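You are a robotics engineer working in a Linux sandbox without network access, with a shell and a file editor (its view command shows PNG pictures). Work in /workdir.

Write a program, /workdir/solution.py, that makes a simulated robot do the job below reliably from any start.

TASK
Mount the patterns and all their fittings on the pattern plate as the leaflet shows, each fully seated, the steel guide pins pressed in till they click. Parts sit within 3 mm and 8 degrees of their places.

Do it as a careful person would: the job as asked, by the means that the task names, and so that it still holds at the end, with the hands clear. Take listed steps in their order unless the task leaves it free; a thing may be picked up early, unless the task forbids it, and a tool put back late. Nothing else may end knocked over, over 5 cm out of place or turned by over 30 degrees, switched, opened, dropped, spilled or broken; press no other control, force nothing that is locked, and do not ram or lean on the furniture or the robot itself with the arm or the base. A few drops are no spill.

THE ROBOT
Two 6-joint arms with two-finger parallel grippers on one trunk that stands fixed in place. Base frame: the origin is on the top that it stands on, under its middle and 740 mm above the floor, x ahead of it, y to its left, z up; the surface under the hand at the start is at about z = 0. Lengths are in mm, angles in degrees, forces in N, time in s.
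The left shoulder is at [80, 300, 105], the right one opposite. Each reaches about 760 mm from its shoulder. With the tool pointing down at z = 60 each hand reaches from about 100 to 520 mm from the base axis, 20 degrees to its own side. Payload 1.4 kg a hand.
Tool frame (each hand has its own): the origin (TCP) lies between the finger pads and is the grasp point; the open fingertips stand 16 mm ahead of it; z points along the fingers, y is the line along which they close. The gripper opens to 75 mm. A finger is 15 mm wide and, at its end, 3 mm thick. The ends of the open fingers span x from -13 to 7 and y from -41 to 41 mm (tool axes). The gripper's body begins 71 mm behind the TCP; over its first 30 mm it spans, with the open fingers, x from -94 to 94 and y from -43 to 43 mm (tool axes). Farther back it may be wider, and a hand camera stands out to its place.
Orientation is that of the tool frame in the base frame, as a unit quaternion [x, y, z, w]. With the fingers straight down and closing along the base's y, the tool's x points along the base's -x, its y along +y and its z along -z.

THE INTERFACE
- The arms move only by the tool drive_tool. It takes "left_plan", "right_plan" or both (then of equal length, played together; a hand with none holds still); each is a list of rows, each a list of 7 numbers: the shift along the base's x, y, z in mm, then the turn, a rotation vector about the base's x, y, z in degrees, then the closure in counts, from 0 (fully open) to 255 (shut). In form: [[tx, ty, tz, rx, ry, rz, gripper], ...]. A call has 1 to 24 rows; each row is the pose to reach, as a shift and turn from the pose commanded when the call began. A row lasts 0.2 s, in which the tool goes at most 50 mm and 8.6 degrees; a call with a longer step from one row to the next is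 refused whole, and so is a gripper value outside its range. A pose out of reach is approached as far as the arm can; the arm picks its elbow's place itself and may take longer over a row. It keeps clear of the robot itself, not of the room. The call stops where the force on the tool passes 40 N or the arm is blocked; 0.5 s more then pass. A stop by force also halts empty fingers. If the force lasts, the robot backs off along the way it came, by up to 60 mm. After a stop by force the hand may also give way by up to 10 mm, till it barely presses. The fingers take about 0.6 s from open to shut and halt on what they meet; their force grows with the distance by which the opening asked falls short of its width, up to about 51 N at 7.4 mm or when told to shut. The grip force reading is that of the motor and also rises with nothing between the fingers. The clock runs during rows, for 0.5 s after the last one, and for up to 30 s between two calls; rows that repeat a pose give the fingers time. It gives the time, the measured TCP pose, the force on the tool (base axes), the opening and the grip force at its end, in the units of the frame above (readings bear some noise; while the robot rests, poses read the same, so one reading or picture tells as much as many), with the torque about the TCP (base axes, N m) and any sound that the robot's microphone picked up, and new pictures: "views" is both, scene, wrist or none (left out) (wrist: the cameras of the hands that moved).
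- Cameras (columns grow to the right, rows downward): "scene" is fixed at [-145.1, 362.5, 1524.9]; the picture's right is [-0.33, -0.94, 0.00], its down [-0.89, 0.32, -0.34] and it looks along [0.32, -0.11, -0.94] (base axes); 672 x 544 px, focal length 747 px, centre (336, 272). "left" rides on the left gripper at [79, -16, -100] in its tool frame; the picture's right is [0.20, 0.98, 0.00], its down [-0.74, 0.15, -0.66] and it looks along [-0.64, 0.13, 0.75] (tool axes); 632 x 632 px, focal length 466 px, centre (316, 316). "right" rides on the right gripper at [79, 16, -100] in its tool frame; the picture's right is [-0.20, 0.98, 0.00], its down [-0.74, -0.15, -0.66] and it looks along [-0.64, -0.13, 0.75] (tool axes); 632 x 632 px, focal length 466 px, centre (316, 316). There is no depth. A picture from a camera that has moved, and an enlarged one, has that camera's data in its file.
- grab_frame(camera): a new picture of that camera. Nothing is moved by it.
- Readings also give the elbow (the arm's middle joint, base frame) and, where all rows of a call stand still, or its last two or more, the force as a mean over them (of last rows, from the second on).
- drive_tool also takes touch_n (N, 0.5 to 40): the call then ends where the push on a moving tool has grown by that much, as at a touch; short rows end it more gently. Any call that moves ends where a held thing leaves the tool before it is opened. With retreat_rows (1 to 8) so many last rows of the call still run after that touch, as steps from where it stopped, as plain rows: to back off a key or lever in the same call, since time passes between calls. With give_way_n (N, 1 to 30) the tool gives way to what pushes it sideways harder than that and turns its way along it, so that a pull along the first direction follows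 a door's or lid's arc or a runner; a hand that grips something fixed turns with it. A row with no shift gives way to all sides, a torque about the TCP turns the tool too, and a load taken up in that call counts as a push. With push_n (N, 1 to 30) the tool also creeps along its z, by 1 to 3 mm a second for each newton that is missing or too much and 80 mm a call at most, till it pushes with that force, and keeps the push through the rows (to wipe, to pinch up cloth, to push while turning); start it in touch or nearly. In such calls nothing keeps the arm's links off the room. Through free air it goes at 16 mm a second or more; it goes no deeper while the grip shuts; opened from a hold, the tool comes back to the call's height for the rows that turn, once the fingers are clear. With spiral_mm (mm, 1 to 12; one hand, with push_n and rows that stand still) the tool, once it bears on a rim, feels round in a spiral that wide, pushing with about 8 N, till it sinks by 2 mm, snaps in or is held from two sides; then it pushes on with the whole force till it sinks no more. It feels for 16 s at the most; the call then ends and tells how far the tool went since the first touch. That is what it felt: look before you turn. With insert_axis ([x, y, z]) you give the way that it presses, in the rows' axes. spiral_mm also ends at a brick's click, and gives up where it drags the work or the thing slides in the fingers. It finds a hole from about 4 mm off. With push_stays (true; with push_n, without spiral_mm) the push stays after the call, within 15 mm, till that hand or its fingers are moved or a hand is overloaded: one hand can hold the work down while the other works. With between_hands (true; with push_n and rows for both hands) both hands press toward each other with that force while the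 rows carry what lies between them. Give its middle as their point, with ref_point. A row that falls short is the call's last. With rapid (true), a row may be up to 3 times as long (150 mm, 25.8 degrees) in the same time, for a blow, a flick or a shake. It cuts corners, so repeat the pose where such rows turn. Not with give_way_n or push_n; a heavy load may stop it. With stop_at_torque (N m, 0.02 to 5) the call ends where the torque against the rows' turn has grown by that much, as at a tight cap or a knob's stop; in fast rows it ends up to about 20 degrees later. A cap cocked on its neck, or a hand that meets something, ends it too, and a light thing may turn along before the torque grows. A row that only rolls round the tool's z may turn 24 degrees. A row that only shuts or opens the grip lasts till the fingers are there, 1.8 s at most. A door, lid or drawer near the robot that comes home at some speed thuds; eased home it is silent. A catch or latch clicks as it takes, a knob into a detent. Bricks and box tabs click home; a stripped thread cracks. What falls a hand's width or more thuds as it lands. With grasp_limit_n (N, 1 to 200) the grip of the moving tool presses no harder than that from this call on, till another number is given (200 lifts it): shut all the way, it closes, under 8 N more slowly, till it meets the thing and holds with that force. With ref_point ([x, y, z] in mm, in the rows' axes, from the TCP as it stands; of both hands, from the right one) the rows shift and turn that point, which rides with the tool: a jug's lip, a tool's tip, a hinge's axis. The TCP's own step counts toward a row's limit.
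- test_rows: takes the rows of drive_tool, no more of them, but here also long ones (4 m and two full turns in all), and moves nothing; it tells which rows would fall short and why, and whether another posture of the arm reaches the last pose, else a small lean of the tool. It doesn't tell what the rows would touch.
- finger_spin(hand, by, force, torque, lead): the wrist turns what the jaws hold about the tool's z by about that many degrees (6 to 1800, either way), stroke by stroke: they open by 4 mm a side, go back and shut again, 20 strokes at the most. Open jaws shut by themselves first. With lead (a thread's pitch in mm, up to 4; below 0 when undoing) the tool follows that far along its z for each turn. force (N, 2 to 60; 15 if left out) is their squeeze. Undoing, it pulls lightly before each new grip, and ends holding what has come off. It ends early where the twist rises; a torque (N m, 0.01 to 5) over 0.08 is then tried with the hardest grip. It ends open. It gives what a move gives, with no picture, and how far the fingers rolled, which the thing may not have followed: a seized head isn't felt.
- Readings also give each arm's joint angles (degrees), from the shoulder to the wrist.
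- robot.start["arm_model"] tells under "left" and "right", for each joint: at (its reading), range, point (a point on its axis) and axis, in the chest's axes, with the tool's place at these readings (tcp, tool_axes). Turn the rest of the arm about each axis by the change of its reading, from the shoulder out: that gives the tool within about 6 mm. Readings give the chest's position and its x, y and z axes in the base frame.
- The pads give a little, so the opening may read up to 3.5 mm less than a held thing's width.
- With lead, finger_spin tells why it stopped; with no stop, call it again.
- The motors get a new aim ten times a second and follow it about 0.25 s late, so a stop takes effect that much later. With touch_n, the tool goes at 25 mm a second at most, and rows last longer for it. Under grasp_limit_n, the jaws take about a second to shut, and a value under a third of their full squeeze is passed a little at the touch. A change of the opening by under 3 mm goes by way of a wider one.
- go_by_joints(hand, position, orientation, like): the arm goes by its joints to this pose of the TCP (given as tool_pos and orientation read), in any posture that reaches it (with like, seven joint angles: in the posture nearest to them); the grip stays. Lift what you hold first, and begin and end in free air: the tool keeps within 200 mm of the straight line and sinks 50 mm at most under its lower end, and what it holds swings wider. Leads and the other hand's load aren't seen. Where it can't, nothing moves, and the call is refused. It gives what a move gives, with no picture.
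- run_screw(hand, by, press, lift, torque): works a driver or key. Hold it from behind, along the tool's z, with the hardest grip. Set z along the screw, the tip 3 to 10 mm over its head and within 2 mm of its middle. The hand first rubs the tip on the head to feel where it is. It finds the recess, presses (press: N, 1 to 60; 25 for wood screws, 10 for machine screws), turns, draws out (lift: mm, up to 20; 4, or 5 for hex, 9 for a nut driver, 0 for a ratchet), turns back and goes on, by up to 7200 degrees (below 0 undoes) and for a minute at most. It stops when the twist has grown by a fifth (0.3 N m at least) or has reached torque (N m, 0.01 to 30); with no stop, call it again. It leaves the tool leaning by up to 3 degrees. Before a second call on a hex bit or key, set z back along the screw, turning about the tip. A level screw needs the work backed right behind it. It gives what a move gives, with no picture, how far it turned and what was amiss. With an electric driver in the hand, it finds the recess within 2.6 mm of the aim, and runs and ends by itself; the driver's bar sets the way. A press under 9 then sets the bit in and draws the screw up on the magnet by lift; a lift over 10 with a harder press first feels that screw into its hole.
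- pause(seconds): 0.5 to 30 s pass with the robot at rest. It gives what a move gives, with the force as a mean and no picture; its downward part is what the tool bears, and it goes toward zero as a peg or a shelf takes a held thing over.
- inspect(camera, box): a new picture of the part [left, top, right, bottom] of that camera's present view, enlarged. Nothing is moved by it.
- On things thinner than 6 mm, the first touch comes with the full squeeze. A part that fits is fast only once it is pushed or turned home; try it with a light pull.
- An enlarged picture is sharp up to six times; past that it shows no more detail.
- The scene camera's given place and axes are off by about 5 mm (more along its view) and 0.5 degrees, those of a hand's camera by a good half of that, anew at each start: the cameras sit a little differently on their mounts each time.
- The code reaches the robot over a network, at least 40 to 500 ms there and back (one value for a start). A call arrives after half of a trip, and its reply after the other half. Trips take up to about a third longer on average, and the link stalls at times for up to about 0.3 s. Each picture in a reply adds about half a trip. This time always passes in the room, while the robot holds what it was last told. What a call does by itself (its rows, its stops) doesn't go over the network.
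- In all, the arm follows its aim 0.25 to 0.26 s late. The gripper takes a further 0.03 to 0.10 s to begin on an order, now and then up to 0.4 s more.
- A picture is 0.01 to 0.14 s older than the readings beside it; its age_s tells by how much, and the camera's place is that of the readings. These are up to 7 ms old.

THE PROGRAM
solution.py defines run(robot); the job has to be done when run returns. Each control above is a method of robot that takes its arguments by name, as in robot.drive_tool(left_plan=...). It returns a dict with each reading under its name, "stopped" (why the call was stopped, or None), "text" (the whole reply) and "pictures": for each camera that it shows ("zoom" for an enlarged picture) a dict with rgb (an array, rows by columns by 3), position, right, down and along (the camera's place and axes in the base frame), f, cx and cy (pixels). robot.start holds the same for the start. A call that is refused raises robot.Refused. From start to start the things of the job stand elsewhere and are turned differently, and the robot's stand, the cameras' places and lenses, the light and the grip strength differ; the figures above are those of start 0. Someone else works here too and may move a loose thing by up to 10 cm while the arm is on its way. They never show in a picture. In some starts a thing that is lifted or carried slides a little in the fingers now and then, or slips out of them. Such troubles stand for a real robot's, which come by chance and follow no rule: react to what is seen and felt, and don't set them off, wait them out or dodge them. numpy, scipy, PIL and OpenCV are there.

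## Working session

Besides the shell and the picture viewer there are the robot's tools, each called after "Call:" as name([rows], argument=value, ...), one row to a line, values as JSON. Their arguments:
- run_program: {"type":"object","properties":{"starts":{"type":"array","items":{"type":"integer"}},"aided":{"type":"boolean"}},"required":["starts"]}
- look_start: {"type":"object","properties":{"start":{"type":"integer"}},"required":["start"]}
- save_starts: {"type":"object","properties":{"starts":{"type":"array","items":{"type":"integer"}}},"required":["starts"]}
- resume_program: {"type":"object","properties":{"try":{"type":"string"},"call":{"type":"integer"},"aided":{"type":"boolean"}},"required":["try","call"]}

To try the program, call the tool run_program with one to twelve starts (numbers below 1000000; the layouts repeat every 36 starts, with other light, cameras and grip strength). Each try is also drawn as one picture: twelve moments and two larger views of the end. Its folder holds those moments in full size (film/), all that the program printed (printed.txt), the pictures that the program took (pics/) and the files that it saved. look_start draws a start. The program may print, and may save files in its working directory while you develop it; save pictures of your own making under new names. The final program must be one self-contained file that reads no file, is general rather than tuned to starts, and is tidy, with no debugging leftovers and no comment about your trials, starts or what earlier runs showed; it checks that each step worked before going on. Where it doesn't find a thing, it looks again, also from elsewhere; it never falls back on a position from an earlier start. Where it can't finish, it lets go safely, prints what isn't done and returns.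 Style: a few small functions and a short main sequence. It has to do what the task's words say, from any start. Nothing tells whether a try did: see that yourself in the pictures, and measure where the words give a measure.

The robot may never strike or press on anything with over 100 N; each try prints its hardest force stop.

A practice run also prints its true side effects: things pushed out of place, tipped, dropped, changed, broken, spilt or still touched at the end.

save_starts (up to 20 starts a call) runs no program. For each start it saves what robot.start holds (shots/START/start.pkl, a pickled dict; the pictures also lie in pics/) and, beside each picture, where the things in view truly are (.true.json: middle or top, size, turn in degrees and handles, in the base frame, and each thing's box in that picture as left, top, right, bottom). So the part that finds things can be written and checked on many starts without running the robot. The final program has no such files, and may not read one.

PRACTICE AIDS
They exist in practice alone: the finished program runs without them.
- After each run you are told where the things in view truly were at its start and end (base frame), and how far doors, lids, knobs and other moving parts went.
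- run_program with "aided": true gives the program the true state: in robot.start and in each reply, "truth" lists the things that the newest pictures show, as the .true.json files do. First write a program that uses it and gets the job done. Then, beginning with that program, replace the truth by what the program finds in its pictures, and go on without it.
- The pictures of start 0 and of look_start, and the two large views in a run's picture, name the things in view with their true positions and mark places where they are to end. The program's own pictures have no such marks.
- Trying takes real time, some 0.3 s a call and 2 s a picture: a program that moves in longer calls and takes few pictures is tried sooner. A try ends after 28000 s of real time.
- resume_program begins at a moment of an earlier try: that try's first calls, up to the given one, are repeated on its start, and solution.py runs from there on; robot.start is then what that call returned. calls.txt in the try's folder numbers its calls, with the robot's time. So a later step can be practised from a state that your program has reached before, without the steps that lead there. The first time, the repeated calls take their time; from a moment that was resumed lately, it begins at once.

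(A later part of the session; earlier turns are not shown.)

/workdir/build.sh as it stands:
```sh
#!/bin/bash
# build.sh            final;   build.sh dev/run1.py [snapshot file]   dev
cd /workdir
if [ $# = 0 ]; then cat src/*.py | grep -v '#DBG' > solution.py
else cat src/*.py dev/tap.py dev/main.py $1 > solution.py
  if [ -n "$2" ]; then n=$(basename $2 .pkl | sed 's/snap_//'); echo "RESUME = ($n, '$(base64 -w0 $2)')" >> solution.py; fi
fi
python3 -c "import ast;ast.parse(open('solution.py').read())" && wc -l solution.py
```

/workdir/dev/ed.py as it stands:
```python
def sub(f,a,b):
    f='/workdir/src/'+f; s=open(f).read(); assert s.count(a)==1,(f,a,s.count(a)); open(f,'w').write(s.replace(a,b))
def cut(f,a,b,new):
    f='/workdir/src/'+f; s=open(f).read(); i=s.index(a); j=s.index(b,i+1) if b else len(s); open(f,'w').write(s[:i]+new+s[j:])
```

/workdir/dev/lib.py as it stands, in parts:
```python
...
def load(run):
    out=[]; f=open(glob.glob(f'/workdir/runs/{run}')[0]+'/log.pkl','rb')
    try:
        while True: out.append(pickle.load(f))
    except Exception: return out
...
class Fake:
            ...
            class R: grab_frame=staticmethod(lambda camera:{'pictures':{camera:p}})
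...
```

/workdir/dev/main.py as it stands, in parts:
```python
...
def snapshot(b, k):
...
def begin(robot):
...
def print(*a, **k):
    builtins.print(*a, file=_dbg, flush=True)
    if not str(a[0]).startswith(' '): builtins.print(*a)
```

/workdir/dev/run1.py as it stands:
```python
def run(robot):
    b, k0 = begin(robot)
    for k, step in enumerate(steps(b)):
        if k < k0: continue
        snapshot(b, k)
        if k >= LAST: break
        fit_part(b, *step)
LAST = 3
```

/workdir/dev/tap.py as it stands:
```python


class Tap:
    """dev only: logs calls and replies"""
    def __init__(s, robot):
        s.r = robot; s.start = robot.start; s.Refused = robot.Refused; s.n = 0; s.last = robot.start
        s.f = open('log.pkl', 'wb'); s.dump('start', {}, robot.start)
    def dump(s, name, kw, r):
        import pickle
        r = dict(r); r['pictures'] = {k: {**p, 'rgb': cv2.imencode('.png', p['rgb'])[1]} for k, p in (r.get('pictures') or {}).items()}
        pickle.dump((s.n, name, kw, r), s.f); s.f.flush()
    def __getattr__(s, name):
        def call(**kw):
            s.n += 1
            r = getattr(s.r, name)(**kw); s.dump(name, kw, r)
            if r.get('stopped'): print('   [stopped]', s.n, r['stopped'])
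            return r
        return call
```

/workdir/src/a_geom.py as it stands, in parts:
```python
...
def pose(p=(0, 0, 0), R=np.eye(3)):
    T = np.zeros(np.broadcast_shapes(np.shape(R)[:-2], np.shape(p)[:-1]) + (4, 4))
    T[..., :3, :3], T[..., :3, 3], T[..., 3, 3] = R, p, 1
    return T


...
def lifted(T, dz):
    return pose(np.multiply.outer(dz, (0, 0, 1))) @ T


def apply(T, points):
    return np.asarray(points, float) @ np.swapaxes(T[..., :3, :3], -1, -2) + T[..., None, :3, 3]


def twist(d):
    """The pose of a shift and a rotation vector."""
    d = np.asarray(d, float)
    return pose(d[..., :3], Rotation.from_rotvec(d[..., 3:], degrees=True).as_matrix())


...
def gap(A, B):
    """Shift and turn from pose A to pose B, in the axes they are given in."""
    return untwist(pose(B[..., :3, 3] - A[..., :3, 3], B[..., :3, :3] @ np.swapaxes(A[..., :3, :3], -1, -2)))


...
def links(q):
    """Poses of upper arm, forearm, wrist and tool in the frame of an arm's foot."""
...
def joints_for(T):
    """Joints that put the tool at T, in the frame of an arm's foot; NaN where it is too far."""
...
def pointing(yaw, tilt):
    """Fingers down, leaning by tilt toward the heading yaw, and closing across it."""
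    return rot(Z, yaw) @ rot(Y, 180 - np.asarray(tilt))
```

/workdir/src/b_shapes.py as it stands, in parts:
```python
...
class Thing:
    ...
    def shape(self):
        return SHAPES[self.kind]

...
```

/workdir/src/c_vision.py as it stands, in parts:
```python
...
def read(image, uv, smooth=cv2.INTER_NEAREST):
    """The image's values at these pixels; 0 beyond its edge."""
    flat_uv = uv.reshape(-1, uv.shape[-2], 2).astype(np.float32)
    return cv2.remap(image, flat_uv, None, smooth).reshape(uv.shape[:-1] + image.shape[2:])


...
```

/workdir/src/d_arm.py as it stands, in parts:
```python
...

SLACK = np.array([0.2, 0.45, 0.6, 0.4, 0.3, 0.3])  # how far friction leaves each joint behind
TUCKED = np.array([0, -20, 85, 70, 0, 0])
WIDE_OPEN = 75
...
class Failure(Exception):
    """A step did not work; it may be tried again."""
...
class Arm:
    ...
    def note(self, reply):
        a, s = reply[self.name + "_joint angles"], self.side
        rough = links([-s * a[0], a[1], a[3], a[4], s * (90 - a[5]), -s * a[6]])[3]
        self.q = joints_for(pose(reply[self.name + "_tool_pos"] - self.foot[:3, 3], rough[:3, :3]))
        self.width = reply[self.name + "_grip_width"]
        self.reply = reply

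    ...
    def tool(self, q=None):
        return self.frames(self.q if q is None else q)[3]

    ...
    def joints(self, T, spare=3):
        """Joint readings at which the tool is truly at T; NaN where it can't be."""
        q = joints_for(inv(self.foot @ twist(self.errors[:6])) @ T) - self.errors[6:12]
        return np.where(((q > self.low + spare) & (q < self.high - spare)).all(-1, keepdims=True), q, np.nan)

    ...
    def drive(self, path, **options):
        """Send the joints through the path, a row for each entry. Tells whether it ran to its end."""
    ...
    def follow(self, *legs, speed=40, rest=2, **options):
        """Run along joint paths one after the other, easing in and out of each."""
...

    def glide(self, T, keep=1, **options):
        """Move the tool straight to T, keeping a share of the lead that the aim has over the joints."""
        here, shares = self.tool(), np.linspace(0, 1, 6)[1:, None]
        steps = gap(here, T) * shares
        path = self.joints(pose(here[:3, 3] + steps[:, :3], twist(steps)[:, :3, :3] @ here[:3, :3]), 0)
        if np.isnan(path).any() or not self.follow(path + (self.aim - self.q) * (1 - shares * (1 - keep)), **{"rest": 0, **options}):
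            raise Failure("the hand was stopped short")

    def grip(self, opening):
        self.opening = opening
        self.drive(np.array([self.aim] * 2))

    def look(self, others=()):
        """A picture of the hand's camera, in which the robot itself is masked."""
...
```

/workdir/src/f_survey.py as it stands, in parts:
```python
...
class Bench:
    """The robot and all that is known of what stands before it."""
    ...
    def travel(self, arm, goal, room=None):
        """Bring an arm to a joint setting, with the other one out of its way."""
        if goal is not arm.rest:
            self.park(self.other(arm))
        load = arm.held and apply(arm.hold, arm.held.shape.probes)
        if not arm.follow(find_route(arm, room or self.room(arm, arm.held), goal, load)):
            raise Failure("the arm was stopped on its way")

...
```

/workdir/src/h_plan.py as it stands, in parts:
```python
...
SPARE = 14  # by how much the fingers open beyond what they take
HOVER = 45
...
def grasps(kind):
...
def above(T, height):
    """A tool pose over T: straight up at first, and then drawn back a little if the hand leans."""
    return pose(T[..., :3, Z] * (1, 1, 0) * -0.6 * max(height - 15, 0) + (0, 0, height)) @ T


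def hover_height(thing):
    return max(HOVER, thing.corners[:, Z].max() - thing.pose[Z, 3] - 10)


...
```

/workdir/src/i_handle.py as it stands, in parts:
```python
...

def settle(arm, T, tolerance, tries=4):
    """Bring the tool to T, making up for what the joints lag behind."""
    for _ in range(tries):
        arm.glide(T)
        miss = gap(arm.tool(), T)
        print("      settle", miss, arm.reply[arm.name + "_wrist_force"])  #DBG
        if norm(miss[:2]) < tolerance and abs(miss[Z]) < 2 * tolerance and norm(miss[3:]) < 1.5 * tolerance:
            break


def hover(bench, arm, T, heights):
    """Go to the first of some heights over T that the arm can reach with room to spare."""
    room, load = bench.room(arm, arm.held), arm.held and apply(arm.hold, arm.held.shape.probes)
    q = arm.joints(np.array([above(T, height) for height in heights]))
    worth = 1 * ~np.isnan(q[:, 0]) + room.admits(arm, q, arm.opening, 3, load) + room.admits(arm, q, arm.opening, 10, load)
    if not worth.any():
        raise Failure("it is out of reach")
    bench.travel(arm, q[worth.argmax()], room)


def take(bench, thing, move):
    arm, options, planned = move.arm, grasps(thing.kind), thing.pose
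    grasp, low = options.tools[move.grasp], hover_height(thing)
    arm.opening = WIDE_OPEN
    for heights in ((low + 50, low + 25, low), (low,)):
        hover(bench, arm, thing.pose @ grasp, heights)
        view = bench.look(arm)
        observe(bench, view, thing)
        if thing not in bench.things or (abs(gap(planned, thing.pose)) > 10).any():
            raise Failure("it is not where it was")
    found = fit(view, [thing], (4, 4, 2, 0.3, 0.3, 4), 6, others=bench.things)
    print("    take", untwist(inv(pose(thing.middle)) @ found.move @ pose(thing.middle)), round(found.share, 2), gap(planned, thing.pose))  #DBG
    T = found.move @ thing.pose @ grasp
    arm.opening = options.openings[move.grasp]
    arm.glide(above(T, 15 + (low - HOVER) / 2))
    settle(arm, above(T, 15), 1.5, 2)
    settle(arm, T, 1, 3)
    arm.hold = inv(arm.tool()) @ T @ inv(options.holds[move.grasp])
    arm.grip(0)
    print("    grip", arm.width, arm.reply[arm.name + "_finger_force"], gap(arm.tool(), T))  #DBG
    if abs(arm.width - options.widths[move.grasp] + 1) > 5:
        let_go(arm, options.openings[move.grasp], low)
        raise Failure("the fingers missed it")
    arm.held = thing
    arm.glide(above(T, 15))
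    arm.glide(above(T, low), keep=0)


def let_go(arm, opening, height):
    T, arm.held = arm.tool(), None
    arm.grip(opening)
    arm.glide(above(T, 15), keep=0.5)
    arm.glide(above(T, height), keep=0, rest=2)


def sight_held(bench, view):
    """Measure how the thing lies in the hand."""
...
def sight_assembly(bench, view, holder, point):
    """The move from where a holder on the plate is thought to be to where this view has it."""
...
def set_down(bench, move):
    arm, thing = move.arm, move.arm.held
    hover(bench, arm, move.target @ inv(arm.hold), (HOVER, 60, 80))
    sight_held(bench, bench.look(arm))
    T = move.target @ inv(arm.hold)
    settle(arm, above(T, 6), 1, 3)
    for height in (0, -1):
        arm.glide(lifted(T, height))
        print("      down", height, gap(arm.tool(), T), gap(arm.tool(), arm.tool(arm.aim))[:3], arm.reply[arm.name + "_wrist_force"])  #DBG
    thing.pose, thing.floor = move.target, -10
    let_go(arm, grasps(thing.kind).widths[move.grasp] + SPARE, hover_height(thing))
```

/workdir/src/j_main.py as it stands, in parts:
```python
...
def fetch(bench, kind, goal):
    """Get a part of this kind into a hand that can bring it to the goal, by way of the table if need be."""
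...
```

```bash
cd /workdir && cat > dev/lag3.py <<'E'
exec(open('/workdir/dev/lib.py').read())
def jac(q):
    T=links(q)[3]; g=gap(T,links(q+np.eye(6)*.01)[3])/.01  # per deg
    return np.c_[g[:,:3]/1000*57.296,g[:,3:]]   # rows: joints; m/rad, rad/rad
for run in sys.argv[1:]:
    L=load(run); b=Bench(Fake(L))
    for a in b.arms:
        T0=links(a.aim)[3]; T=np.eye(4); R=[]
        for n,name,kw,rep in L[1:]:
            if name=='drive_tool' and a.name+'_plan' in kw:
                p=np.array(kw[a.name+'_plan'])[-1]; T=pose(T[:3,3]+p[:3],twist(p[:6])[:3,:3]@T[:3,:3]); a.note(rep)
                if rep['stopped'] or 'out of reach' in rep['text']: break
                R.append((T,a.q,jac(a.q)@np.r_[rep[a.name+'_wrist_force'],rep[a.name+'_wrist_torque']]))
        Ts,Q,tau=map(np.array,zip(*R))
        def lead(x):
            D=twist(x[:6]); return joints_for(pose(Ts[:,:3,3]+T0[:3,3]+x[:3],Ts[:,:3,:3]@D[:3,:3]@T0[:3,:3]))-Q
        def f(x): return (lead(x)+tau*x[6:12]-x[12:]).ravel()
        x=least_squares(f,np.zeros(18),loss='soft_l1',f_scale=.2).x
        print(run,a.name,len(Q),'off',x[:6],'deg/Nm',x[6:12],'bias',x[12:]); print('   res',f(x).reshape(-1,6).std(0),'lead sd',lead(x).std(0),'tau sd',tau.std(0))
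E
python3 dev/lag3.py 014_start0 013_start3 013_start10
```

```text
014_start0 left 50 off [-0.32  0.41  0.42  0.06 -0.09 -0.19] deg/Nm [-0.07  0.4   0.21 -0.03  0.28  0.35] bias [-0.02  0.01 -0.06 -0.01 -0.04  0.21]
   res [0.16 0.36 0.31 0.3  0.19 0.23] lead sd [0.16 0.4  0.31 0.3  0.2  0.23] tau sd [0.21 0.4  0.65 0.44 0.11 0.06]
014_start0 right 27 off [ 0.39  0.   -0.91  0.05 -0.04 -0.42] deg/Nm [ 0.19 -0.39  0.44  0.05  0.98 -0.78] bias [ 0.03 -0.07  0.35 -0.41  0.01  0.5 ]
   res [0.26 0.41 0.4  0.34 0.27 0.21] lead sd [0.26 0.41 0.42 0.34 0.28 0.22] tau sd [0.29 0.23 0.39 0.28 0.1  0.06]
013_start3 left 27 off [-0.68 -0.14 -0.33 -0.02 -0.06  0.56] deg/Nm [ 0.25  0.01  0.19 -0.33 -0.01 -0.13] bias [ 0.02 -0.11  0.08  0.04 -0.05 -0.45]
   res [0.32 0.3  0.33 0.35 0.27 0.38] lead sd [0.34 0.3  0.36 0.37 0.27 0.38] tau sd [0.35 0.24 0.72 0.44 0.16 0.1 ]
013_start3 right 28 off [ 0.03  0.12 -1.22 -0.1   0.05 -0.46] deg/Nm [-0.09  0.08 -0.01  0.06 -0.15 -0.37] bias [ 0.03 -0.11  0.4  -0.35 -0.04  0.37]
   res [0.29 0.36 0.44 0.39 0.3  0.28] lead sd [0.29 0.37 0.44 0.39 0.3  0.29] tau sd [0.44 0.48 0.96 0.67 0.21 0.14]
013_start10 left 28 off [ 0.43 -0.41  1.8  -0.01  0.07 -0.35] deg/Nm [ 0.13 -0.16  0.19 -0.15  0.22  0.5 ] bias [-0.06  0.17 -0.58  0.32 -0.    0.32]
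   res [0.23 0.27 0.31 0.2  0.23 0.37] lead sd [0.23 0.27 0.33 0.21 0.23 0.37] tau sd [0.44 0.29 0.74 0.43 0.15 0.1 ]
013_start10 right 26 off [ 0.19 -0.11 -0.09  0.03  0.03 -0.03] deg/Nm [-0.04 -0.19  0.11  0.04 -0.03  0.5 ] bias [-0.06 -0.03  0.06 -0.13 -0.04  0.  ]
   res [0.2  0.26 0.31 0.34 0.37 0.29] lead sd [0.2  0.27 0.33 0.35 0.37 0.3 ] tau sd [0.61 0.42 0.97 0.71 0.14 0.13]
```

```bash
cd /workdir && cat > dev/x2.py <<'E'
def jac(q):
    T=links(q)[3]; g=gap(T,links(q+np.eye(6)*.01)[3])/.01
    return np.c_[g[:,:3]/1000*57.296,g[:,3:]]
def run(robot):
    b, k0 = begin(robot)
    np.set_printoptions(precision=2)
    arm = b.arms[0]
    S = np.array([0.35, 0.6, -0.8, 0.6, 0.4, 0.4])
    k = np.arange(12); W = np.outer(np.cos(np.pi * k) * 2 * (1 - k / 11), S)
    for p, tilt, turn in (((0, 70), 0, 0), ((-170, 50), 20, 60), ((170, -70), 10, 0)):
        P = apply(b.plate.pose, [(*p, 20)])[0]
        d = P[:2] - arm.foot[:2, 3]
        T0 = pose(P, pointing(np.degrees(np.arctan2(d[1], d[0])) + turn, tilt)) @ pose((0, 0, -16))
        arm.opening = 0
        b.travel(arm, arm.joints(lifted(T0, 40)))
        print('at', round(norm(d)), arm.q)
        for dz in (8, 3, 0, -3, -6, -10, -15, -20, -10, -3, 8):
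            q = arm.joints(lifted(T0, dz))
            arm.drive(q + W); arm.drive(np.array([q] * 3))
            w = np.r_[arm.reply['left_wrist_force'], arm.reply['left_wrist_torque']]
            print(dz, gap(T0, arm.tool()), 'lead', q - arm.q, 'F', w[:3], 'tau', jac(arm.q) @ w)
        arm.glide(lifted(T0, 40))
E
./build.sh dev/x2.py runs/014_start0/snap_98.pkl
```

```text
1526 solution.py
```

Call:
resume_program(try="014_start0", call=98)

```text
start 0: the program crashed; ended at 204 s after 1 calls; force stops 0; side effects: none; picture: runs/018_start0/film.png
truly, at the start (base frame, mm): flange pattern middle [271.0, 380.0, 17.0], turned 100.0 degrees; wheel pattern middle [398.0, 654.0, 16.0], turned 43.0 degrees; bearing pattern middle [381.0, 383.0, 25.0], turned 74.0 degrees; lever pattern middle [616.0, 411.0, 16.0], turned 152.0 degrees; sprue base middle [509.0, 19.0, 13.0], turned 135.0 degrees; runner bar middle [224.0, 547.0, 12.0], turned 110.0 degrees; runner bar middle [496.0, 494.0, 12.0], turned -180.0 degrees; gate block middle [289.0, -127.0, 9.0], turned -97.0 degrees; gate block middle [131.0, 3.0, 9.0], turned -137.0 degrees; gate block middle [601.0, -269.0, 9.0], turned -162.0 degrees; gate block middle [187.0, 21.0, 9.0], turned 173.0 degrees; core print middle [366.0, -368.0, 16.0], turned -62.0 degrees; core print middle [129.0, -93.0, 16.0], turned -13.0 degrees; core print middle [398.0, -123.0, 16.0], turned -45.0 degrees; riser pin middle [568.0, -170.0, 31.0], turned -110.0 degrees; riser pin middle [543.0, -409.0, 31.0], turned -20.0 degrees
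truly, at the end (base frame, mm): flange pattern middle [271.0, 380.0, 17.0], turned 100.0 degrees; wheel pattern middle [398.0, 654.0, 16.0], turned 43.0 degrees; bearing pattern middle [381.0, 383.0, 25.0], turned 74.0 degrees; lever pattern middle [616.0, 411.0, 16.0], turned 152.0 degrees; sprue base middle [509.0, 19.0, 13.0], turned 135.0 degrees; runner bar middle [224.0, 547.0, 12.0], turned 110.0 degrees; runner bar middle [496.0, 494.0, 12.0], turned -180.0 degrees; gate block middle [289.0, -127.0, 9.0], turned -97.0 degrees; gate block middle [131.0, 3.0, 9.0], turned -137.0 degrees; gate block middle [601.0, -269.0, 9.0], turned -162.0 degrees; gate block middle [187.0, 21.0, 9.0], turned 173.0 degrees; core print middle [366.0, -368.0, 16.0], turned -62.0 degrees; core print middle [129.0, -93.0, 16.0], turned -13.0 degrees; core print middle [398.0, -123.0, 16.0], turned -45.0 degrees; riser pin middle [568.0, -170.0, 31.0], turned -110.0 degrees; riser pin middle [543.0, -409.0, 31.0], turned -20.0 degrees
Traceback (most recent call last):
  File "solution.py", line 1518, in run
    b.travel(arm, arm.joints(lifted(T0, 40)))
    ~~~~~~~~^^^^^^^^^^^^^^^^^^^^^^^^^^^^^^^^^
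  File "solution.py", line 839, in travel
    if not arm.follow(find_route(arm, room or self.room(arm, arm.held), goal, load)):
                      ~~~~~~~~~~^^^^^^^^^^^^^^^^^^^^^^^^^^^^^^^^^^^^^^^^^^^^^^^^^^^
  File "solution.py", line 746, in find_route
    path = blend(corners, np.interp(np.arange(0, lengths[-1], 18), lengths, np.arange(len(corners))))
                                    ~~~~~~~~~^^^^^^^^^^^^^^^^^^^^
ValueError: arange: cannot compute length
```

```bash
cd /workdir && sed -i 's/(((0, 70), 0, 0), ((-170, 50), 20, 60), ((170, -70), 10, 0))/(((0, 70), 25, 0), ((-170, 50), 10, 60), ((170, -70), 20, 0), ((-100, -95), 0, 0))/; s/^        arm.opening = 0/        arm.opening = 0\n        if np.isnan(arm.joints(lifted(T0, 40))).any(): print("skip", norm(d)); continue/' dev/x2.py && ./build.sh dev/x2.py runs/014_start0/snap_98.pkl
```

```text
1527 solution.py
```

Call:
resume_program(try="014_start0", call=98)

```text
start 0: the program ran to its end; ended at 419 s after 97 calls; force stops 0; side effects: none; picture: runs/019_start0/film.png
truly, at the start (base frame, mm): flange pattern middle [271.0, 380.0, 17.0], turned 100.0 degrees; wheel pattern middle [398.0, 654.0, 16.0], turned 43.0 degrees; bearing pattern middle [381.0, 383.0, 25.0], turned 74.0 degrees; lever pattern middle [616.0, 411.0, 16.0], turned 152.0 degrees; sprue base middle [509.0, 19.0, 13.0], turned 135.0 degrees; runner bar middle [224.0, 547.0, 12.0], turned 110.0 degrees; runner bar middle [496.0, 494.0, 12.0], turned -180.0 degrees; gate block middle [289.0, -127.0, 9.0], turned -97.0 degrees; gate block middle [131.0, 3.0, 9.0], turned -137.0 degrees; gate block middle [601.0, -269.0, 9.0], turned -162.0 degrees; gate block middle [187.0, 21.0, 9.0], turned 173.0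 degrees; core print middle [366.0, -368.0, 16.0], turned -62.0 degrees; core print middle [129.0, -93.0, 16.0], turned -13.0 degrees; core print middle [398.0, -123.0, 16.0], turned -45.0 degrees; riser pin middle [568.0, -170.0, 31.0], turned -110.0 degrees; riser pin middle [543.0, -409.0, 31.0], turned -20.0 degrees
truly, at the end (base frame, mm): flange pattern middle [271.0, 380.0, 17.0], turned 100.0 degrees; wheel pattern middle [398.0, 654.0, 16.0], turned 43.0 degrees; bearing pattern middle [381.0, 383.0, 25.0], turned 74.0 degrees; lever pattern middle [616.0, 411.0, 16.0], turned 152.0 degrees; sprue base middle [509.0, 19.0, 13.0], turned 135.0 degrees; runner bar middle [224.0, 547.0, 12.0], turned 110.0 degrees; runner bar middle [496.0, 494.0, 12.0], turned -180.0 degrees; gate block middle [289.0, -127.0, 9.0], turned -97.0 degrees; gate block middle [131.0, 3.0, 9.0], turned -137.0 degrees; gate block middle [601.0, -269.0, 9.0], turned -162.0 degrees; gate block middle [187.0, 21.0, 9.0], turned 173.0 degrees; core print middle [366.0, -368.0, 16.0], turned -62.0 degrees; core print middle [129.0, -93.0, 16.0], turned -13.0 degrees; core print middle [398.0, -123.0, 16.0], turned -45.0 degrees; riser pin middle [568.0, -170.0, 31.0], turned -110.0 degrees; riser pin middle [543.0, -409.0, 31.0], turned -20.0 degrees
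  3.64 -1.08 -0.63  0.09] lead [-0.07  1.97  0.12 -0.84 -0.03  0.05] F [-2.6  2.8  5.3] tau [-0.26 -1.85 -0.37  0.68  0.11 -0.03]
-15 [-0.21  0.24  3.52 -0.98 -0.79  0.06] lead [ 0.03  2.32  0.78 -1.84  0.17  0.06] F [-1.7  2.6  9. ] tau [ 0.01 -3.23 -1.5   0.48 -0.   -0.  ]
-20 [-0.12  0.15  3.26 -1.13 -0.92 -0.03] lead [ 0.02  2.81  1.15 -2.51  0.17 -0.05] F [-2.9  4.5  9.3] tau [ 0.03 -3.29 -0.99  0.92 -0.05 -0.  ]
-10 [-0.   -0.08  3.67 -0.83 -0.65  0.16] lead [ 0.03  1.73  0.52 -1.2   0.17  0.16] F [-1.7  1.6  4.9] tau [-0.21 -1.75 -0.67  0.38  0.05 -0.02]
-3 [ 0.11 -0.71  3.99 -0.55 -0.33  0.01] lead [ 0.02  0.83  0.32 -0.5   0.    0.04] F [ 0.8 -0.8  3.3] tau [ 0.08 -1.3  -1.19 -0.32 -0.02  0.02]
8 [-0.48  0.8   6.99  0.22 -0.07 -0.01] lead [ 0.07  0.02 -0.23  0.07  0.19 -0.  ] F [ 0.2  0.2 -0.4] tau [ 0.15  0.19  0.16  0.06 -0.06 -0.02]
at 220 [-22.48   0.76 115.32  67.02  -1.6    1.32]
8 [ 0.34  0.14  7.52 -0.13  0.05  0.12] lead [-0.16 -0.09 -0.02  0.12 -0.14 -0.04] F [ 0.1  0.9 -0.2] tau [ 0.2   0.08  0.14  0.07 -0.12  0.03]
3 [-0.09  0.19  3.07  0.13  0.16  0.12] lead [-0.02 -0.15  0.14 -0.19  0.05  0.1 ] F [ 0.4 -0.7 -0.1] tau [-0.08 -0.03 -0.19 -0.16  0.09 -0.05]
0 [-0.47  0.31  1.14  0.01 -0.11  0.12] lead [-0.01  0.31 -0.03 -0.18  0.05  0.11] F [0.1 0.2 0.7] tau [ 0.08 -0.16 -0.15  0.02 -0.07 -0.02]
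-3 [-0.36  0.1   1.01 -0.2  -0.35 -0.09] lead [-0.02  0.81  0.2  -0.61 -0.05 -0.1 ] F [-0.2 -0.4  3.1] tau [-0.11 -0.59 -0.54  0.18  0.06  0.  ]
-6 [-0.37 -0.09  0.97 -0.12 -0.16  0.12] lead [-0.02  0.87  0.83 -1.5  -0.05  0.1 ] F [-0.2 -0.6  5.7] tau [-0.09 -1.1  -1.03  0.32  0.09 -0.06]
-10 [-0.36 -0.1   0.91 -0.2  -0.35  0.11] lead [-0.03  1.43  1.25 -2.28 -0.05  0.09] F [ 0.3 -0.2  9.8] tau [ 0.04 -1.91 -1.86  0.47 -0.02 -0.05]
-15 [-0.33 -0.19  0.79 -0.41 -0.58  0.21] lead [-0.11  2.19  1.71 -3.2  -0.15  0.11] F [ 0.3  0.2 12.9] tau [ 0.05 -2.47 -2.35  0.69 -0.07  0.04]
-20 [-0.04 -0.19  0.46 -0.28 -0.53  0.21] lead [-0.09  2.52  2.51 -4.43 -0.05  0.13] F [ 1.  -0.4 17.5] tau [-0.   -3.4  -3.45  0.76 -0.04  0.02]
-10 [-0.05 -0.09  0.7  -0.16 -0.26  0.22] lead [-0.08  1.26  1.36 -2.32 -0.05  0.15] F [ 0.4 -0.5  8.7] tau [-0.06 -1.68 -1.7   0.39  0.03 -0.01]
-3 [-0.25  0.01  0.79 -0.16 -0.26  0.12] lead [-0.04  0.67  0.28 -0.65 -0.05  0.08] F [ 0.6 -0.2  3.6] tau [ 0.01 -0.74 -0.86  0.05 -0.03  0.01]
8 [-0.31  0.12  7.92  0.16  0.26  0.02] lead [ 0.03 -0.22  0.16 -0.24  0.05  0.05] F [ 0.4 -0.9  0. ] tau [-0.17 -0.04 -0.23 -0.16  0.1  -0.01]
```

```bash
cd /workdir && cat runs/019_start0/printed.txt | cut -c1-170
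```

```text
at 412 [-26.43  17.4   96.52  44.28  -1.01   0.97]
8 [-1.25  0.7   7.06  0.02 -0.05 -0.08] lead [ 0.    0.26 -0.59  0.36 -0.   -0.09] F [0.  0.2 0.3] tau [ 0.04 -0.12 -0.07 -0.01 -0.02  0.03]
3 [-0.25  0.34  4.42 -0.07 -0.22 -0.09] lead [-0.02  0.36 -0.21  0.09 -0.01 -0.11] F [ 0.6 -1.1  0.7] tau [-0.3  -0.27 -0.47 -0.22  0.11 -0.01]
0 [ 0.05  0.22  4.3   0.01 -0.27  0.4 ] lead [ 0.05  0.5   0.29 -0.56  0.32  0.36] F [-0.2 -0.2  2.8] tau [-0.08 -1.03 -0.75 -0.09  0.   -0.03]
-3 [ 0.12  0.24  4.28 -0.13 -0.53 -0.05] lead [-0.    0.94  0.33 -0.73  0.1  -0.09] F [-1.1  0.6  2.8] tau [ 0.   -0.96 -0.4   0.17 -0.01  0.02]
-6 [ 0.22  0.04  4.21 -0.25 -0.58  0.13] lead [-0.01  1.2   0.65 -1.22  0.09  0.1 ] F [ 0.4 -0.1  5.4] tau [ 0.02 -1.96 -1.59 -0.26 -0.06  0.03]
-10 [ 0.17 -0.14  4.12 -0.48 -1.02  0.12] lead [ 0.    1.88  0.53 -1.28  0.1   0.11] F [-1.8  0.4  7.7] tau [-0.17 -2.72 -1.61  0.08  0.07 -0.02]
-15 [ 0.35 -0.13  3.98 -0.58 -1.31  0.03] lead [-0.01  2.48  0.81 -1.86  0.09  0.  ] F [-4.2  1.7  8.7] tau [-0.12 -2.96 -1.09  0.61  0.04 -0.03]
-20 [ 0.53 -0.33  3.84 -0.64 -1.62  0.19] lead [ 0.05  3.08  1.1  -2.44  0.28  0.17] F [-6.4  3.2 11.2] tau [ 0.03 -3.76 -1.02  1.05 -0.04 -0.01]
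-10 [ 0.88 -0.55  4.13 -0.52 -1.01  0.21] lead [-0.    1.72  0.76 -1.34  0.1   0.21] F [-2.7  1.7  6.8] tau [ 0.16 -2.38 -1.    0.36 -0.1  -0.  ]
-3 [ 0.98 -0.77  4.36 -0.27 -0.91 -0.02] lead [ 0.1   1.    0.16 -0.23  0.2   0.01] F [-1.3  0.6  2.4] tau [ 0.03 -0.88 -0.31  0.14 -0.   -0.05]
8 [-0.45  0.09  7.35 -0.05  0.1  -0.03] lead [-0.03 -0.   -0.13  0.07 -0.11 -0.01] F [ 0.3  0.3 -0.4] tau [ 0.18  0.16  0.1   0.01 -0.11  0.02]
at 349 [ -1.12  18.87  93.68  65.75  -9.9  -56.82]
8 [-1.01  0.72  8.1   0.11 -0.01  0.06] lead [-0.06  0.23 -0.29  0.07  0.11 -0.01] F [ 0.6 -0.1 -0.2] tau [-0.04  0.04 -0.12 -0.13  0.02 -0.01]
3 [-0.51  0.35  2.64  0.12 -0.08 -0.14] lead [ 0.01  0.16 -0.29  0.23  0.11 -0.14] F [-0.3  0.6 -0.2] tau [ 0.2   0.1   0.15  0.08 -0.12  0.03]
0 [-0.62  0.06  2.91 -0.09 -0.29 -0.06] lead [-0.05  0.57 -0.1  -0.17 -0.09 -0.1 ] F [-2.   0.3  1.1] tau [ 0.08 -0.24  0.36  0.48  0.03  0.07]
-3 [-0.62  0.05  2.62  0.01 -0.38 -0.15] lead [-0.    0.82  0.2  -0.63  0.01 -0.15] F [-1.3  0.2  2.4] tau [ 0.04 -0.7  -0.16  0.33  0.02  0.06]
-6 [-0.63 -0.15  2.49  0.02 -0.28 -0.15] lead [ 0.03  0.93  0.75 -1.38  0.01 -0.12] F [0.3 0.3 3.8] tau [ 0.07 -1.23 -0.95 -0.01  0.04  0.05]
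-10 [-0.63  0.08  2.37 -0.18 -0.94 -0.27] lead [-0.1   1.8   0.47 -1.27 -0.19 -0.35] F [-1.   0.4  7.6] tau [ 0.14 -2.35 -1.42  0.34  0.03  0.04]
-15 [-0.63 -0.12  2.3  -0.27 -1.03 -0.38] lead [-0.12  2.24  1.04 -2.18 -0.29 -0.47] F [-2.5  0.6  9.3] tau [ 0.17 -2.83 -1.38  0.68  0.    0.12]
-20 [-0.53 -0.31  2.34 -0.46 -1.11 -0.4 ] lead [-0.19  2.68  1.64 -3.12 -0.49 -0.54] F [-2.8  0.9 11.3] tau [ 0.27 -3.45 -1.74  0.77  0.02  0.13]
-10 [-0.42  0.18  2.61 -0.18 -0.66 -0.17] lead [-0.12  1.52  0.91 -1.72 -0.19 -0.27] F [-0.5  0.5  6.9] tau [ 0.16 -2.18 -1.43  0.2  -0.05  0.04]
-3 [-0.22  0.04  2.69  0.12 -0.28 -0.24] lead [ 0.05  0.66  0.46 -0.81  0.11 -0.2 ] F [-1.3 -0.3  2.3] tau [-0.14 -0.68 -0.15  0.31  0.09  0.06]
8 [-1.63  0.31  7.56  0.13  0.12 -0.14] lead [ 0.02  0.21 -0.38  0.07  0.11 -0.13] F [-1.7  0.3  0. ] tau [ 0.07  0.13  0.55  0.44 -0.05  0.08]
at 420 [-56.88  23.22  87.31  52.27  -1.19   1.22]
8 [-0.29  0.49  7.41  0.14 -0.12  0.09] lead [ 0.08  0.05 -0.19  0.1   0.22  0.1 ] F [ 0.   0.8 -0.6] tau [ 0.17  0.27  0.36  0.17 -0.08  0.03]
3 [-0.07  0.27  3.99 -0.13 -0.25  0.08] lead [ 0.05  0.33 -0.29  0.21  0.18  0.08] F [-0.1  0.3  0. ] tau [ 0.06  0.05  0.13  0.11 -0.01 -0.03]
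0 [ 0.23  0.38  3.92 -0.21 -0.31 -0.14] lead [-0.01  0.57  0.03 -0.25  0.09 -0.18] F [-0.8 -1.   1.3] tau [-0.49 -0.51 -0.46 -0.12  0.21 -0.05]
-3 [-0.1  -0.11  3.85 -0.37 -0.44 -0.02] lead [ 0.08  0.87  0.25 -0.57  0.19  0.  ] F [-0.4  1.9  3.2] tau [ 0.28 -1.1  -0.3   0.36 -0.12  0.04]
-6 [-0.18 -0.09  3.73 -0.69 -0.31 -0.03] lead [-0.04  1.24  0.36 -0.84 -0.12 -0.01] F [0.1 0.2 4.1] tau [ 0.09 -1.53 -1.04 -0.05 -0.01 -0.01]
-10 [ 0.01  0.34  3.64 -1.08 -0.63  0.09] lead [-0.07  1.97  0.12 -0.84 -0.03  0.05] F [-2.6  2.8  5.3] tau [-0.26 -1.85 -0.37  0.68  0.11 -0.03]
-15 [-0.21  0.24  3.52 -0.98 -0.79  0.06] lead [ 0.03  2.32  0.78 -1.84  0.17  0.06] F [-1.7  2.6  9. ] tau [ 0.01 -3.23 -1.5   0.48 -0.   -0.  ]
-20 [-0.12  0.15  3.26 -1.13 -0.92 -0.03] lead [ 0.02  2.81  1.15 -2.51  0.17 -0.05] F [-2.9  4.5  9.3] tau [ 0.03 -3.29 -0.99  0.92 -0.05 -0.  ]
-10 [-0.   -0.08  3.67 -0.83 -0.65  0.16] lead [ 0.03  1.73  0.52 -1.2   0.17  0.16] F [-1.7  1.6  4.9] tau [-0.21 -1.75 -0.67  0.38  0.05 -0.02]
-3 [ 0.11 -0.71  3.99 -0.55 -0.33  0.01] lead [ 0.02  0.83  0.32 -0.5   0.    0.04] F [ 0.8 -0.8  3.3] tau [ 0.08 -1.3  -1.19 -0.32 -0.02  0.02]
8 [-0.48  0.8   6.99  0.22 -0.07 -0.01] lead [ 0.07  0.02 -0.23  0.07  0.19 -0.  ] F [ 0.2  0.2 -0.4] tau [ 0.15  0.19  0.16  0.06 -0.06 -0.02]
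at 220 [-22.48   0.76 115.32  67.02  -1.6    1.32]
8 [ 0.34  0.14  7.52 -0.13  0.05  0.12] lead [-0.16 -0.09 -0.02  0.12 -0.14 -0.04] F [ 0.1  0.9 -0.2] tau [ 0.2   0.08  0.14  0.07 -0.12  0.03]
3 [-0.09  0.19  3.07  0.13  0.16  0.12] lead [-0.02 -0.15  0.14 -0.19  0.05  0.1 ] F [ 0.4 -0.7 -0.1] tau [-0.08 -0.03 -0.19 -0.16  0.09 -0.05]
0 [-0.47  0.31  1.14  0.01 -0.11  0.12] lead [-0.01  0.31 -0.03 -0.18  0.05  0.11] F [0.1 0.2 0.7] tau [ 0.08 -0.16 -0.15  0.02 -0.07 -0.02]
-3 [-0.36  0.1   1.01 -0.2  -0.35 -0.09] lead [-0.02  0.81  0.2  -0.61 -0.05 -0.1 ] F [-0.2 -0.4  3.1] tau [-0.11 -0.59 -0.54  0.18  0.06  0.  ]
-6 [-0.37 -0.09  0.97 -0.12 -0.16  0.12] lead [-0.02  0.87  0.83 -1.5  -0.05  0.1 ] F [-0.2 -0.6  5.7] tau [-0.09 -1.1  -1.03  0.32  0.09 -0.06]
-10 [-0.36 -0.1   0.91 -0.2  -0.35  0.11] lead [-0.03  1.43  1.25 -2.28 -0.05  0.09] F [ 0.3 -0.2  9.8] tau [ 0.04 -1.91 -1.86  0.47 -0.02 -0.05]
-15 [-0.33 -0.19  0.79 -0.41 -0.58  0.21] lead [-0.11  2.19  1.71 -3.2  -0.15  0.11] F [ 0.3  0.2 12.9] tau [ 0.05 -2.47 -2.35  0.69 -0.07  0.04]
-20 [-0.04 -0.19  0.46 -0.28 -0.53  0.21] lead [-0.09  2.52  2.51 -4.43 -0.05  0.13] F [ 1.  -0.4 17.5] tau [-0.   -3.4  -3.45  0.76 -0.04  0.02]
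-10 [-0.05 -0.09  0.7  -0.16 -0.26  0.22] lead [-0.08  1.26  1.36 -2.32 -0.05  0.15] F [ 0.4 -0.5  8.7] tau [-0.06 -1.68 -1.7   0.39  0.03 -0.01]
-3 [-0.25  0.01  0.79 -0.16 -0.26  0.12] lead [-0.04  0.67  0.28 -0.65 -0.05  0.08] F [ 0.6 -0.2  3.6] tau [ 0.01 -0.74 -0.86  0.05 -0.03  0.01]
8 [-0.31  0.12  7.92  0.16  0.26  0.02] lead [ 0.03 -0.22  0.16 -0.24  0.05  0.05] F [ 0.4 -0.9  0. ] tau [-0.17 -0.04 -0.23 -0.16  0.1  -0.01]
```

```bash
cd /workdir && cat > /tmp/e.py <<'E'
import sys; sys.path.insert(0,'/workdir/dev')
from ed import *
sub('d_arm.py','''SLACK = np.array([0.2, 0.45, 0.6, 0.4, 0.3, 0.3])  # how far friction leaves each joint behind
''','''STIFFNESS = np.array([1.4, 1.4, 1.4, 0.175, 0.175, 0.175])  # of the joints, in N m per degree
TREMBLE = np.array([0.7, 1.2, -1.6, 1.2, 0.8, 0.8])  # a swing of the aim that breaks their friction
''')
cut('d_arm.py','    def glide(','    def grip(','''    def line(self, T, shares):
        """Joints on the straight way from the aim to T."""
        here = self.tool(self.aim)
        steps = gap(here, T) * shares[:, None]
        path = self.joints(pose(here[:3, 3] + steps[:, :3], twist(steps)[:, :3, :3] @ here[:3, :3]), 0)
        if np.isnan(path).any():
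            raise Failure("the hand can't reach there")
        return path

    def glide(self, *poses, **options):
        """Move the tool straight through some poses."""
        for T in poses:
            if not self.follow(self.line(T, np.linspace(0.2, 1, 5)), rest=0, **options):
                raise Failure("the hand was stopped short")

    def creep(self, T, moving=4, strong=0, fading=12):
        """Move the tool to T over some rows, with a tremble that is strong at first and then fades."""
        rows = np.arange(strong + fading)
        swing = (-1) ** rows * np.interp(rows, (strong, rows[-1]), (1, 0))
        if not self.drive(self.line(T, np.minimum((rows + 1) / moving, 1)) + np.outer(swing, TREMBLE)):
            raise Failure("the hand was stopped short")

    def settle(self, T, trust=1):
        """Creep to T in free air, and learn from where the arm comes to rest how far it sags."""
        self.creep(T)
        self.aim = self.aim + trust * (self.q - self.aim)

    def pressing(self, T, point, force):
        """The aim with which the tool, held up at T, presses straight down at a point."""
        q = self.joints(T, 0)
        levers = (apply(self.tool(q + 0.01 * np.eye(6)) @ inv(T), [point])[:, 0, Z] - point[Z]) / np.radians(10)
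        return self.tool(q - force * levers / STIFFNESS)

''')
cut('i_handle.py','def settle(','def hover(','')
cut('i_handle.py','''    arm.glide(above(T, 15 + (low''','''    arm.hold = inv''','''    arm.glide(above(T, 15 + (low - HOVER) / 2))
    arm.settle(above(T, 15))
    arm.creep(T, 6)
''')
sub('i_handle.py','''    arm.glide(above(T, 15))
    arm.glide(above(T, low), keep=0)
''','''    arm.glide(above(T, 15), above(T, low))
''')
sub('i_handle.py','''    arm.glide(above(T, 15), keep=0.5)
    arm.glide(above(T, height), keep=0, rest=2)
''','''    arm.glide(above(T, 15), above(T, height))
''')
cut('i_handle.py','''    settle(arm, above(T, 6), 1, 3)''','''    thing.pose, thing.floor = move.target, -10''','''    arm.settle(above(T, 8))
    arm.creep(lifted(T, -2), 8)
    print("      down", gap(T, arm.tool()), arm.reply[arm.name + "_wrist_force"])  #DBG
''')
E
python3 /tmp/e.py
cat > dev/x1.py <<'E'
def trials(bench, move, holder, methods):
    arm, thing = move.arm, move.arm.held
    depth = thing.shape.peg or 6
    hover(bench, arm, move.target @ inv(arm.hold), (HOVER, 60, 80))
    view = bench.look(arm); sight_held(bench, view)
    T = sight_assembly(bench, view, holder, move.target[:3, 3]) @ move.target @ inv(arm.hold)
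    for method in methods:
        arm.settle(above(T, depth + 5))
        view = bench.look(arm); sight_held(bench, view)
        T = sight_assembly(bench, view, holder, move.target[:3, 3]) @ move.target @ inv(arm.hold)
        arm.settle(above(T, depth + 2.5), .5); e0 = gap(T, arm.tool())
        if method == 'A': arm.creep(lifted(T, depth - 4), 12, 8, 8)
        if method == 'B': arm.creep(lifted(T, depth - 4), 10, 0, 14)
        e1 = gap(T, arm.tool())
        arm.creep(arm.pressing(lifted(T, 0), (T @ arm.hold)[:3, 3], 2), 4, 4, 6)
        e = gap(T, arm.tool())
        view = bench.look(arm); sight_held(bench, view)
        S = sight_assembly(bench, view, holder, move.target[:3, 3]) @ move.target
        print('RES', method, e0[:3], e1[:3], 'enc', e, 'vis', gap(S, thing.pose), arm.reply[arm.name + '_wrist_force'])
        if method is not methods[-1] or e[2] > 2: arm.creep(lifted(T, depth + 2), 6, 0, 8)
    let_go(arm, grasps(thing.kind).widths[move.grasp] + SPARE, hover_height(thing))
    thing.pose, thing.floor = move.target, move.target[Z, 3] + depth + 0.5
    bench.mounted.append(thing)
def run(robot):
    b, k0 = begin(robot)
    for k, (kind, holder, place) in enumerate(steps(b)):
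        if k >= 3: break
        move = fetch(b, kind, holder.pose @ place)
        trials(b, move, holder, ['A', 'B', 'A', 'B', 'A', 'B', 'A'][:6] + [''.join(['A', ''])] if 0 else 'ABABAB')
    snapshot(b, 3)
E
sed -i "s/for method in methods:/for n, method in enumerate(methods):/; s/if method is not methods\[-1\] or e\[2\] > 2:/if n < len(methods) - 1:/" dev/x1.py
./build.sh dev/x1.py runs/014_start0/snap_98.pkl
```

```text
1547 solution.py
```

Call:
resume_program(try="014_start0", call=98)

```text
start 0: the program crashed; ended at 306 s after 48 calls; force stops 0; side effects: plate runner0 is still touched; picture: runs/020_start0/film.png
truly, at the start (base frame, mm): flange pattern middle [271.0, 380.0, 17.0], turned 100.0 degrees; wheel pattern middle [398.0, 654.0, 16.0], turned 43.0 degrees; bearing pattern middle [381.0, 383.0, 25.0], turned 74.0 degrees; lever pattern middle [616.0, 411.0, 16.0], turned 152.0 degrees; sprue base middle [509.0, 19.0, 13.0], turned 135.0 degrees; runner bar middle [224.0, 547.0, 12.0], turned 110.0 degrees; runner bar middle [496.0, 494.0, 12.0], turned -180.0 degrees; gate block middle [289.0, -127.0, 9.0], turned -97.0 degrees; gate block middle [131.0, 3.0, 9.0], turned -137.0 degrees; gate block middle [601.0, -269.0, 9.0], turned -162.0 degrees; gate block middle [187.0, 21.0, 9.0], turned 173.0 degrees; core print middle [366.0, -368.0, 16.0], turned -62.0 degrees; core print middle [129.0, -93.0, 16.0], turned -13.0 degrees; core print middle [398.0, -123.0, 16.0], turned -45.0 degrees; riser pin middle [568.0, -170.0, 31.0], turned -110.0 degrees; riser pin middle [543.0, -409.0, 31.0], turned -20.0 degrees
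truly, at the end (base frame, mm): flange pattern middle [271.0, 380.0, 17.0], turned 100.0 degrees; wheel pattern middle [398.0, 654.0, 16.0], turned 43.0 degrees; bearing pattern middle [381.0, 383.0, 25.0], turned 74.0 degrees; lever pattern middle [616.0, 411.0, 16.0], turned 152.0 degrees; sprue base middle [509.0, 19.0, 13.0], turned 135.0 degrees; runner bar middle [224.0, 547.0, 52.0], turned 110.0 degrees; runner bar middle [312.0, 620.0, 12.0], turned 147.0 degrees; gate block middle [289.0, -127.0, 9.0], turned -97.0 degrees; gate block middle [131.0, 3.0, 9.0], turned -137.0 degrees; gate block middle [601.0, -269.0, 9.0], turned -162.0 degrees; gate block middle [187.0, 21.0, 9.0], turned 173.0 degrees; core print middle [366.0, -368.0, 16.0], turned -62.0 degrees; core print middle [129.0, -93.0, 16.0], turned -13.0 degrees; core print middle [398.0, -123.0, 16.0], turned -45.0 degrees; riser pin middle [568.0, -170.0, 31.0], turned -110.0 degrees; riser pin middle [543.0, -409.0, 31.0], turned -20.0 degrees
FAILURE 101 runner bar it is not where it was
FAILURE 127 runner bar it is not where it was
FAILURE 129 runner bar it is not where it was
Traceback (most recent call last):
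  File "solution.py", line 1545, in run
    trials(b, move, holder, ['A', 'B', 'A', 'B', 'A', 'B', 'A'][:6] + [''.join(['A', ''])] if 0 else 'ABABAB')
    ~~~~~~^^^^^^^^^^^^^^^^^^^^^^^^^^^^^^^^^^^^^^^^^^^^^^^^^^^^^^^^^^^^^^^^^^^^^^^^^^^^^^^^^^^^^^^^^^^^^^^^^^^^
  File "solution.py", line 1520, in trials
    hover(bench, arm, move.target @ inv(arm.hold), (HOVER, 60, 80))
    ~~~~~^^^^^^^^^^^^^^^^^^^^^^^^^^^^^^^^^^^^^^^^^^^^^^^^^^^^^^^^^^
  File "solution.py", line 1316, in hover
    raise Failure("it is out of reach")
<run_path>.Failure: it is out of reach
```

```bash
cd /workdir && cat runs/020_start0/dbg.txt | cut -c1-200; echo; cat runs/016_start0/dbg.txt | head -30 | cut -c1-200
```

```text
  runner bar [510. 485.  11.] left c9.1 w18.0 tilt 10 final False [335. 561.] call 98
    gone runner bar [510.3 485.1  11.5] 0.0
FAILURE 101 runner bar it is not where it was
    new runner bar [595.1 446.6  11.5] 0.84 1.0
  runner bar [595. 447.  12.] left c11.2 w18.0 tilt 20 final False [327. 616.] call 106
    take [ 1.8  0.4  0.1 -0.1 -0.   0.1] 0.76 [ 1.1 -0.3  0.   0.   0.   0.3]
    grip 17.4 52.0 [-0.7 -0.6 -3.8 -0.1  0.2  0.2]
    held [ 0.9  0.7 -4.4 -0.1  0.6  0.2] 0.99 192 [0.1 0.2 0.4 0.3 0.6 0.3]
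      down [ 0.6 -0.5  4.6  0.5 -0.2 -0.2] [0.6, -0.9, 0.8]
  runner bar [239. 543.  12.] left c2.5 w18.0 tilt 0 final True [353.  17.] call 124
    gone runner bar [238.8 543.2  11.5] 0.0
    new runner bar [235.7 546.1  11.5] 0.7 1.0
FAILURE 127 runner bar it is not where it was
  runner bar [236. 546.  12.] left c2.5 w18.0 tilt 0 final True [353.  17.] call 127
    gone runner bar [235.7 546.1  11.5] 0.0
FAILURE 129 runner bar it is not where it was
    new runner bar [239.4 543.7  11.5] 0.85 1.0
  runner bar [239. 544.  12.] left c2.5 w18.0 tilt 0 final True [353.  17.] call 136
    take [0.  0.1 1.5 0.  0.2 0.2] 0.85 [-1.5  0.5  0.   0.   0.  -0.2]
    grip 17.1 51.5 [-0.1 -0.5 -0.9  0.   0.2 -0.1]

  runner bar [510. 485.  11.] left c9.1 w18.0 tilt 10 final False [335. 561.] call 98
    gone runner bar [510.3 485.1  11.5] 0.0
FAILURE 101 runner bar it is not where it was
    new runner bar [595.2 446.6  11.5] 0.85 1.0
  runner bar [595. 447.  12.] left c11.2 w18.0 tilt 20 final False [327. 616.] call 106
    take [ 0.3  0.1  0.6 -0.2 -0.1  0.1] 0.78 [ 2.5 -0.2  0.   0.   0.   0. ]
      settle [-1.4  0.7  2.7  0.  -0.3  0.1] [-7.2, -1.9, -2.3]
      settle [ 0.7  0.8  4.9  0.2 -0.4  0.1] [8.8, 2.4, 0.8]
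      settle [ 0.5  0.6 -1.3  0.1 -0.1 -0.2] [0.0, -0.9, 0.3]
    grip 17.2 50.8 [ 0.5  0.6 -1.4 -0.  -0.1 -0.3]
    held [ 0.7 -0.6 -4.4 -0.2 -0.5  0.3] 1.0 181 [0.1 0.1 0.2 0.3 0.2 0.2]
      settle [ 1.1 -0.7 -5.9 -0.2  0.4  0.2] [-0.1, 0.3, -1.1]
      settle [ 0.1  0.8  1.2 -0.2  0.3 -0.1] [0.2, 0.7, 0.9]
      down 0 [ 0.2  0.4 -4.4  0.1  0.1 -0.1] [ 1.8  1.  -5. ] [-1.3, -1.2, 1.8]
      down -1 [-0.6  0.3 -4.  -0.2 -0.1  0.2] [  1.1   1.2 -10. ] [-0.5, 0.3, 4.0]
  runner bar [239. 543.  12.] left c2.5 w18.0 tilt 0 final True [353.  17.] call 127
    take [0.2 0.  2.7 0.2 0.4 0.2] 0.84 [-1.6  1.6  0.   0.   0.   0. ]
      settle [ 0.4  0.2  2.7  0.3 -0.2 -0. ] [-0.1, 1.2, -0.4]
      settle [-1.3 -0.7 -3.1 -0.   0.  -0. ] [0.7, 1.9, 0.2]
      settle [ 0.8  0.7  1.4 -0.1 -0.1 -0. ] [0.7, 0.7, 1.1]
      settle [ 0.9  1.   1.1  0.  -0.2 -0. ] [-2.0, -3.3, -0.7]
    grip 17.2 51.0 [ 1.1  0.1  1.  -0.1 -0.  -0.1]
    held [-0.6  1.4  2.3  0.1  3.3  0.3] 0.98 145 [0.1 0.2 0.5 0.6 0.4 0.1]
    plate [-0.2  0.1  0.5 -0.3 -0.2 -0.1] 1.0 299 [0.1 0.1 0.1 0.1 0.1 0.1]
      settle [ 1.5  0.5  3.6 -0.7 -0.5  0.3] [2.2, -1.6, 0.1]
      settle [ 0.8 -0.4 -1.   0.1  0.1 -0. ] [-1.5, 1.5, -1.4]
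      settle [ 0.   0.1 -0.7  0.3  0.2 -0. ] [0.0, -1.0, -2.0]
    held [-0.2  0.5  2.2 -1.1 -0.5  0.6] 0.9 129 [0.1 0.2 0.6 0.8 0.6 0.2]
    plate [ 1.1 -0.1 -0.4 -0.4 -0.   0.1] 0.95 242 [0.1 0.1 0.1 0.1 0.1 0.1]
RES A [0.3 0.7] enc [ 0.4  1.1 -0.7 -1.4 -1.9  0.3] vis [ 1.7 -0.7 -1.5 -1.7 -3.2 -0.6] 18 ["left joints allow a turn about the tool's z of: [70.0, -170.0]", 'the left tool went since the first touch:
```

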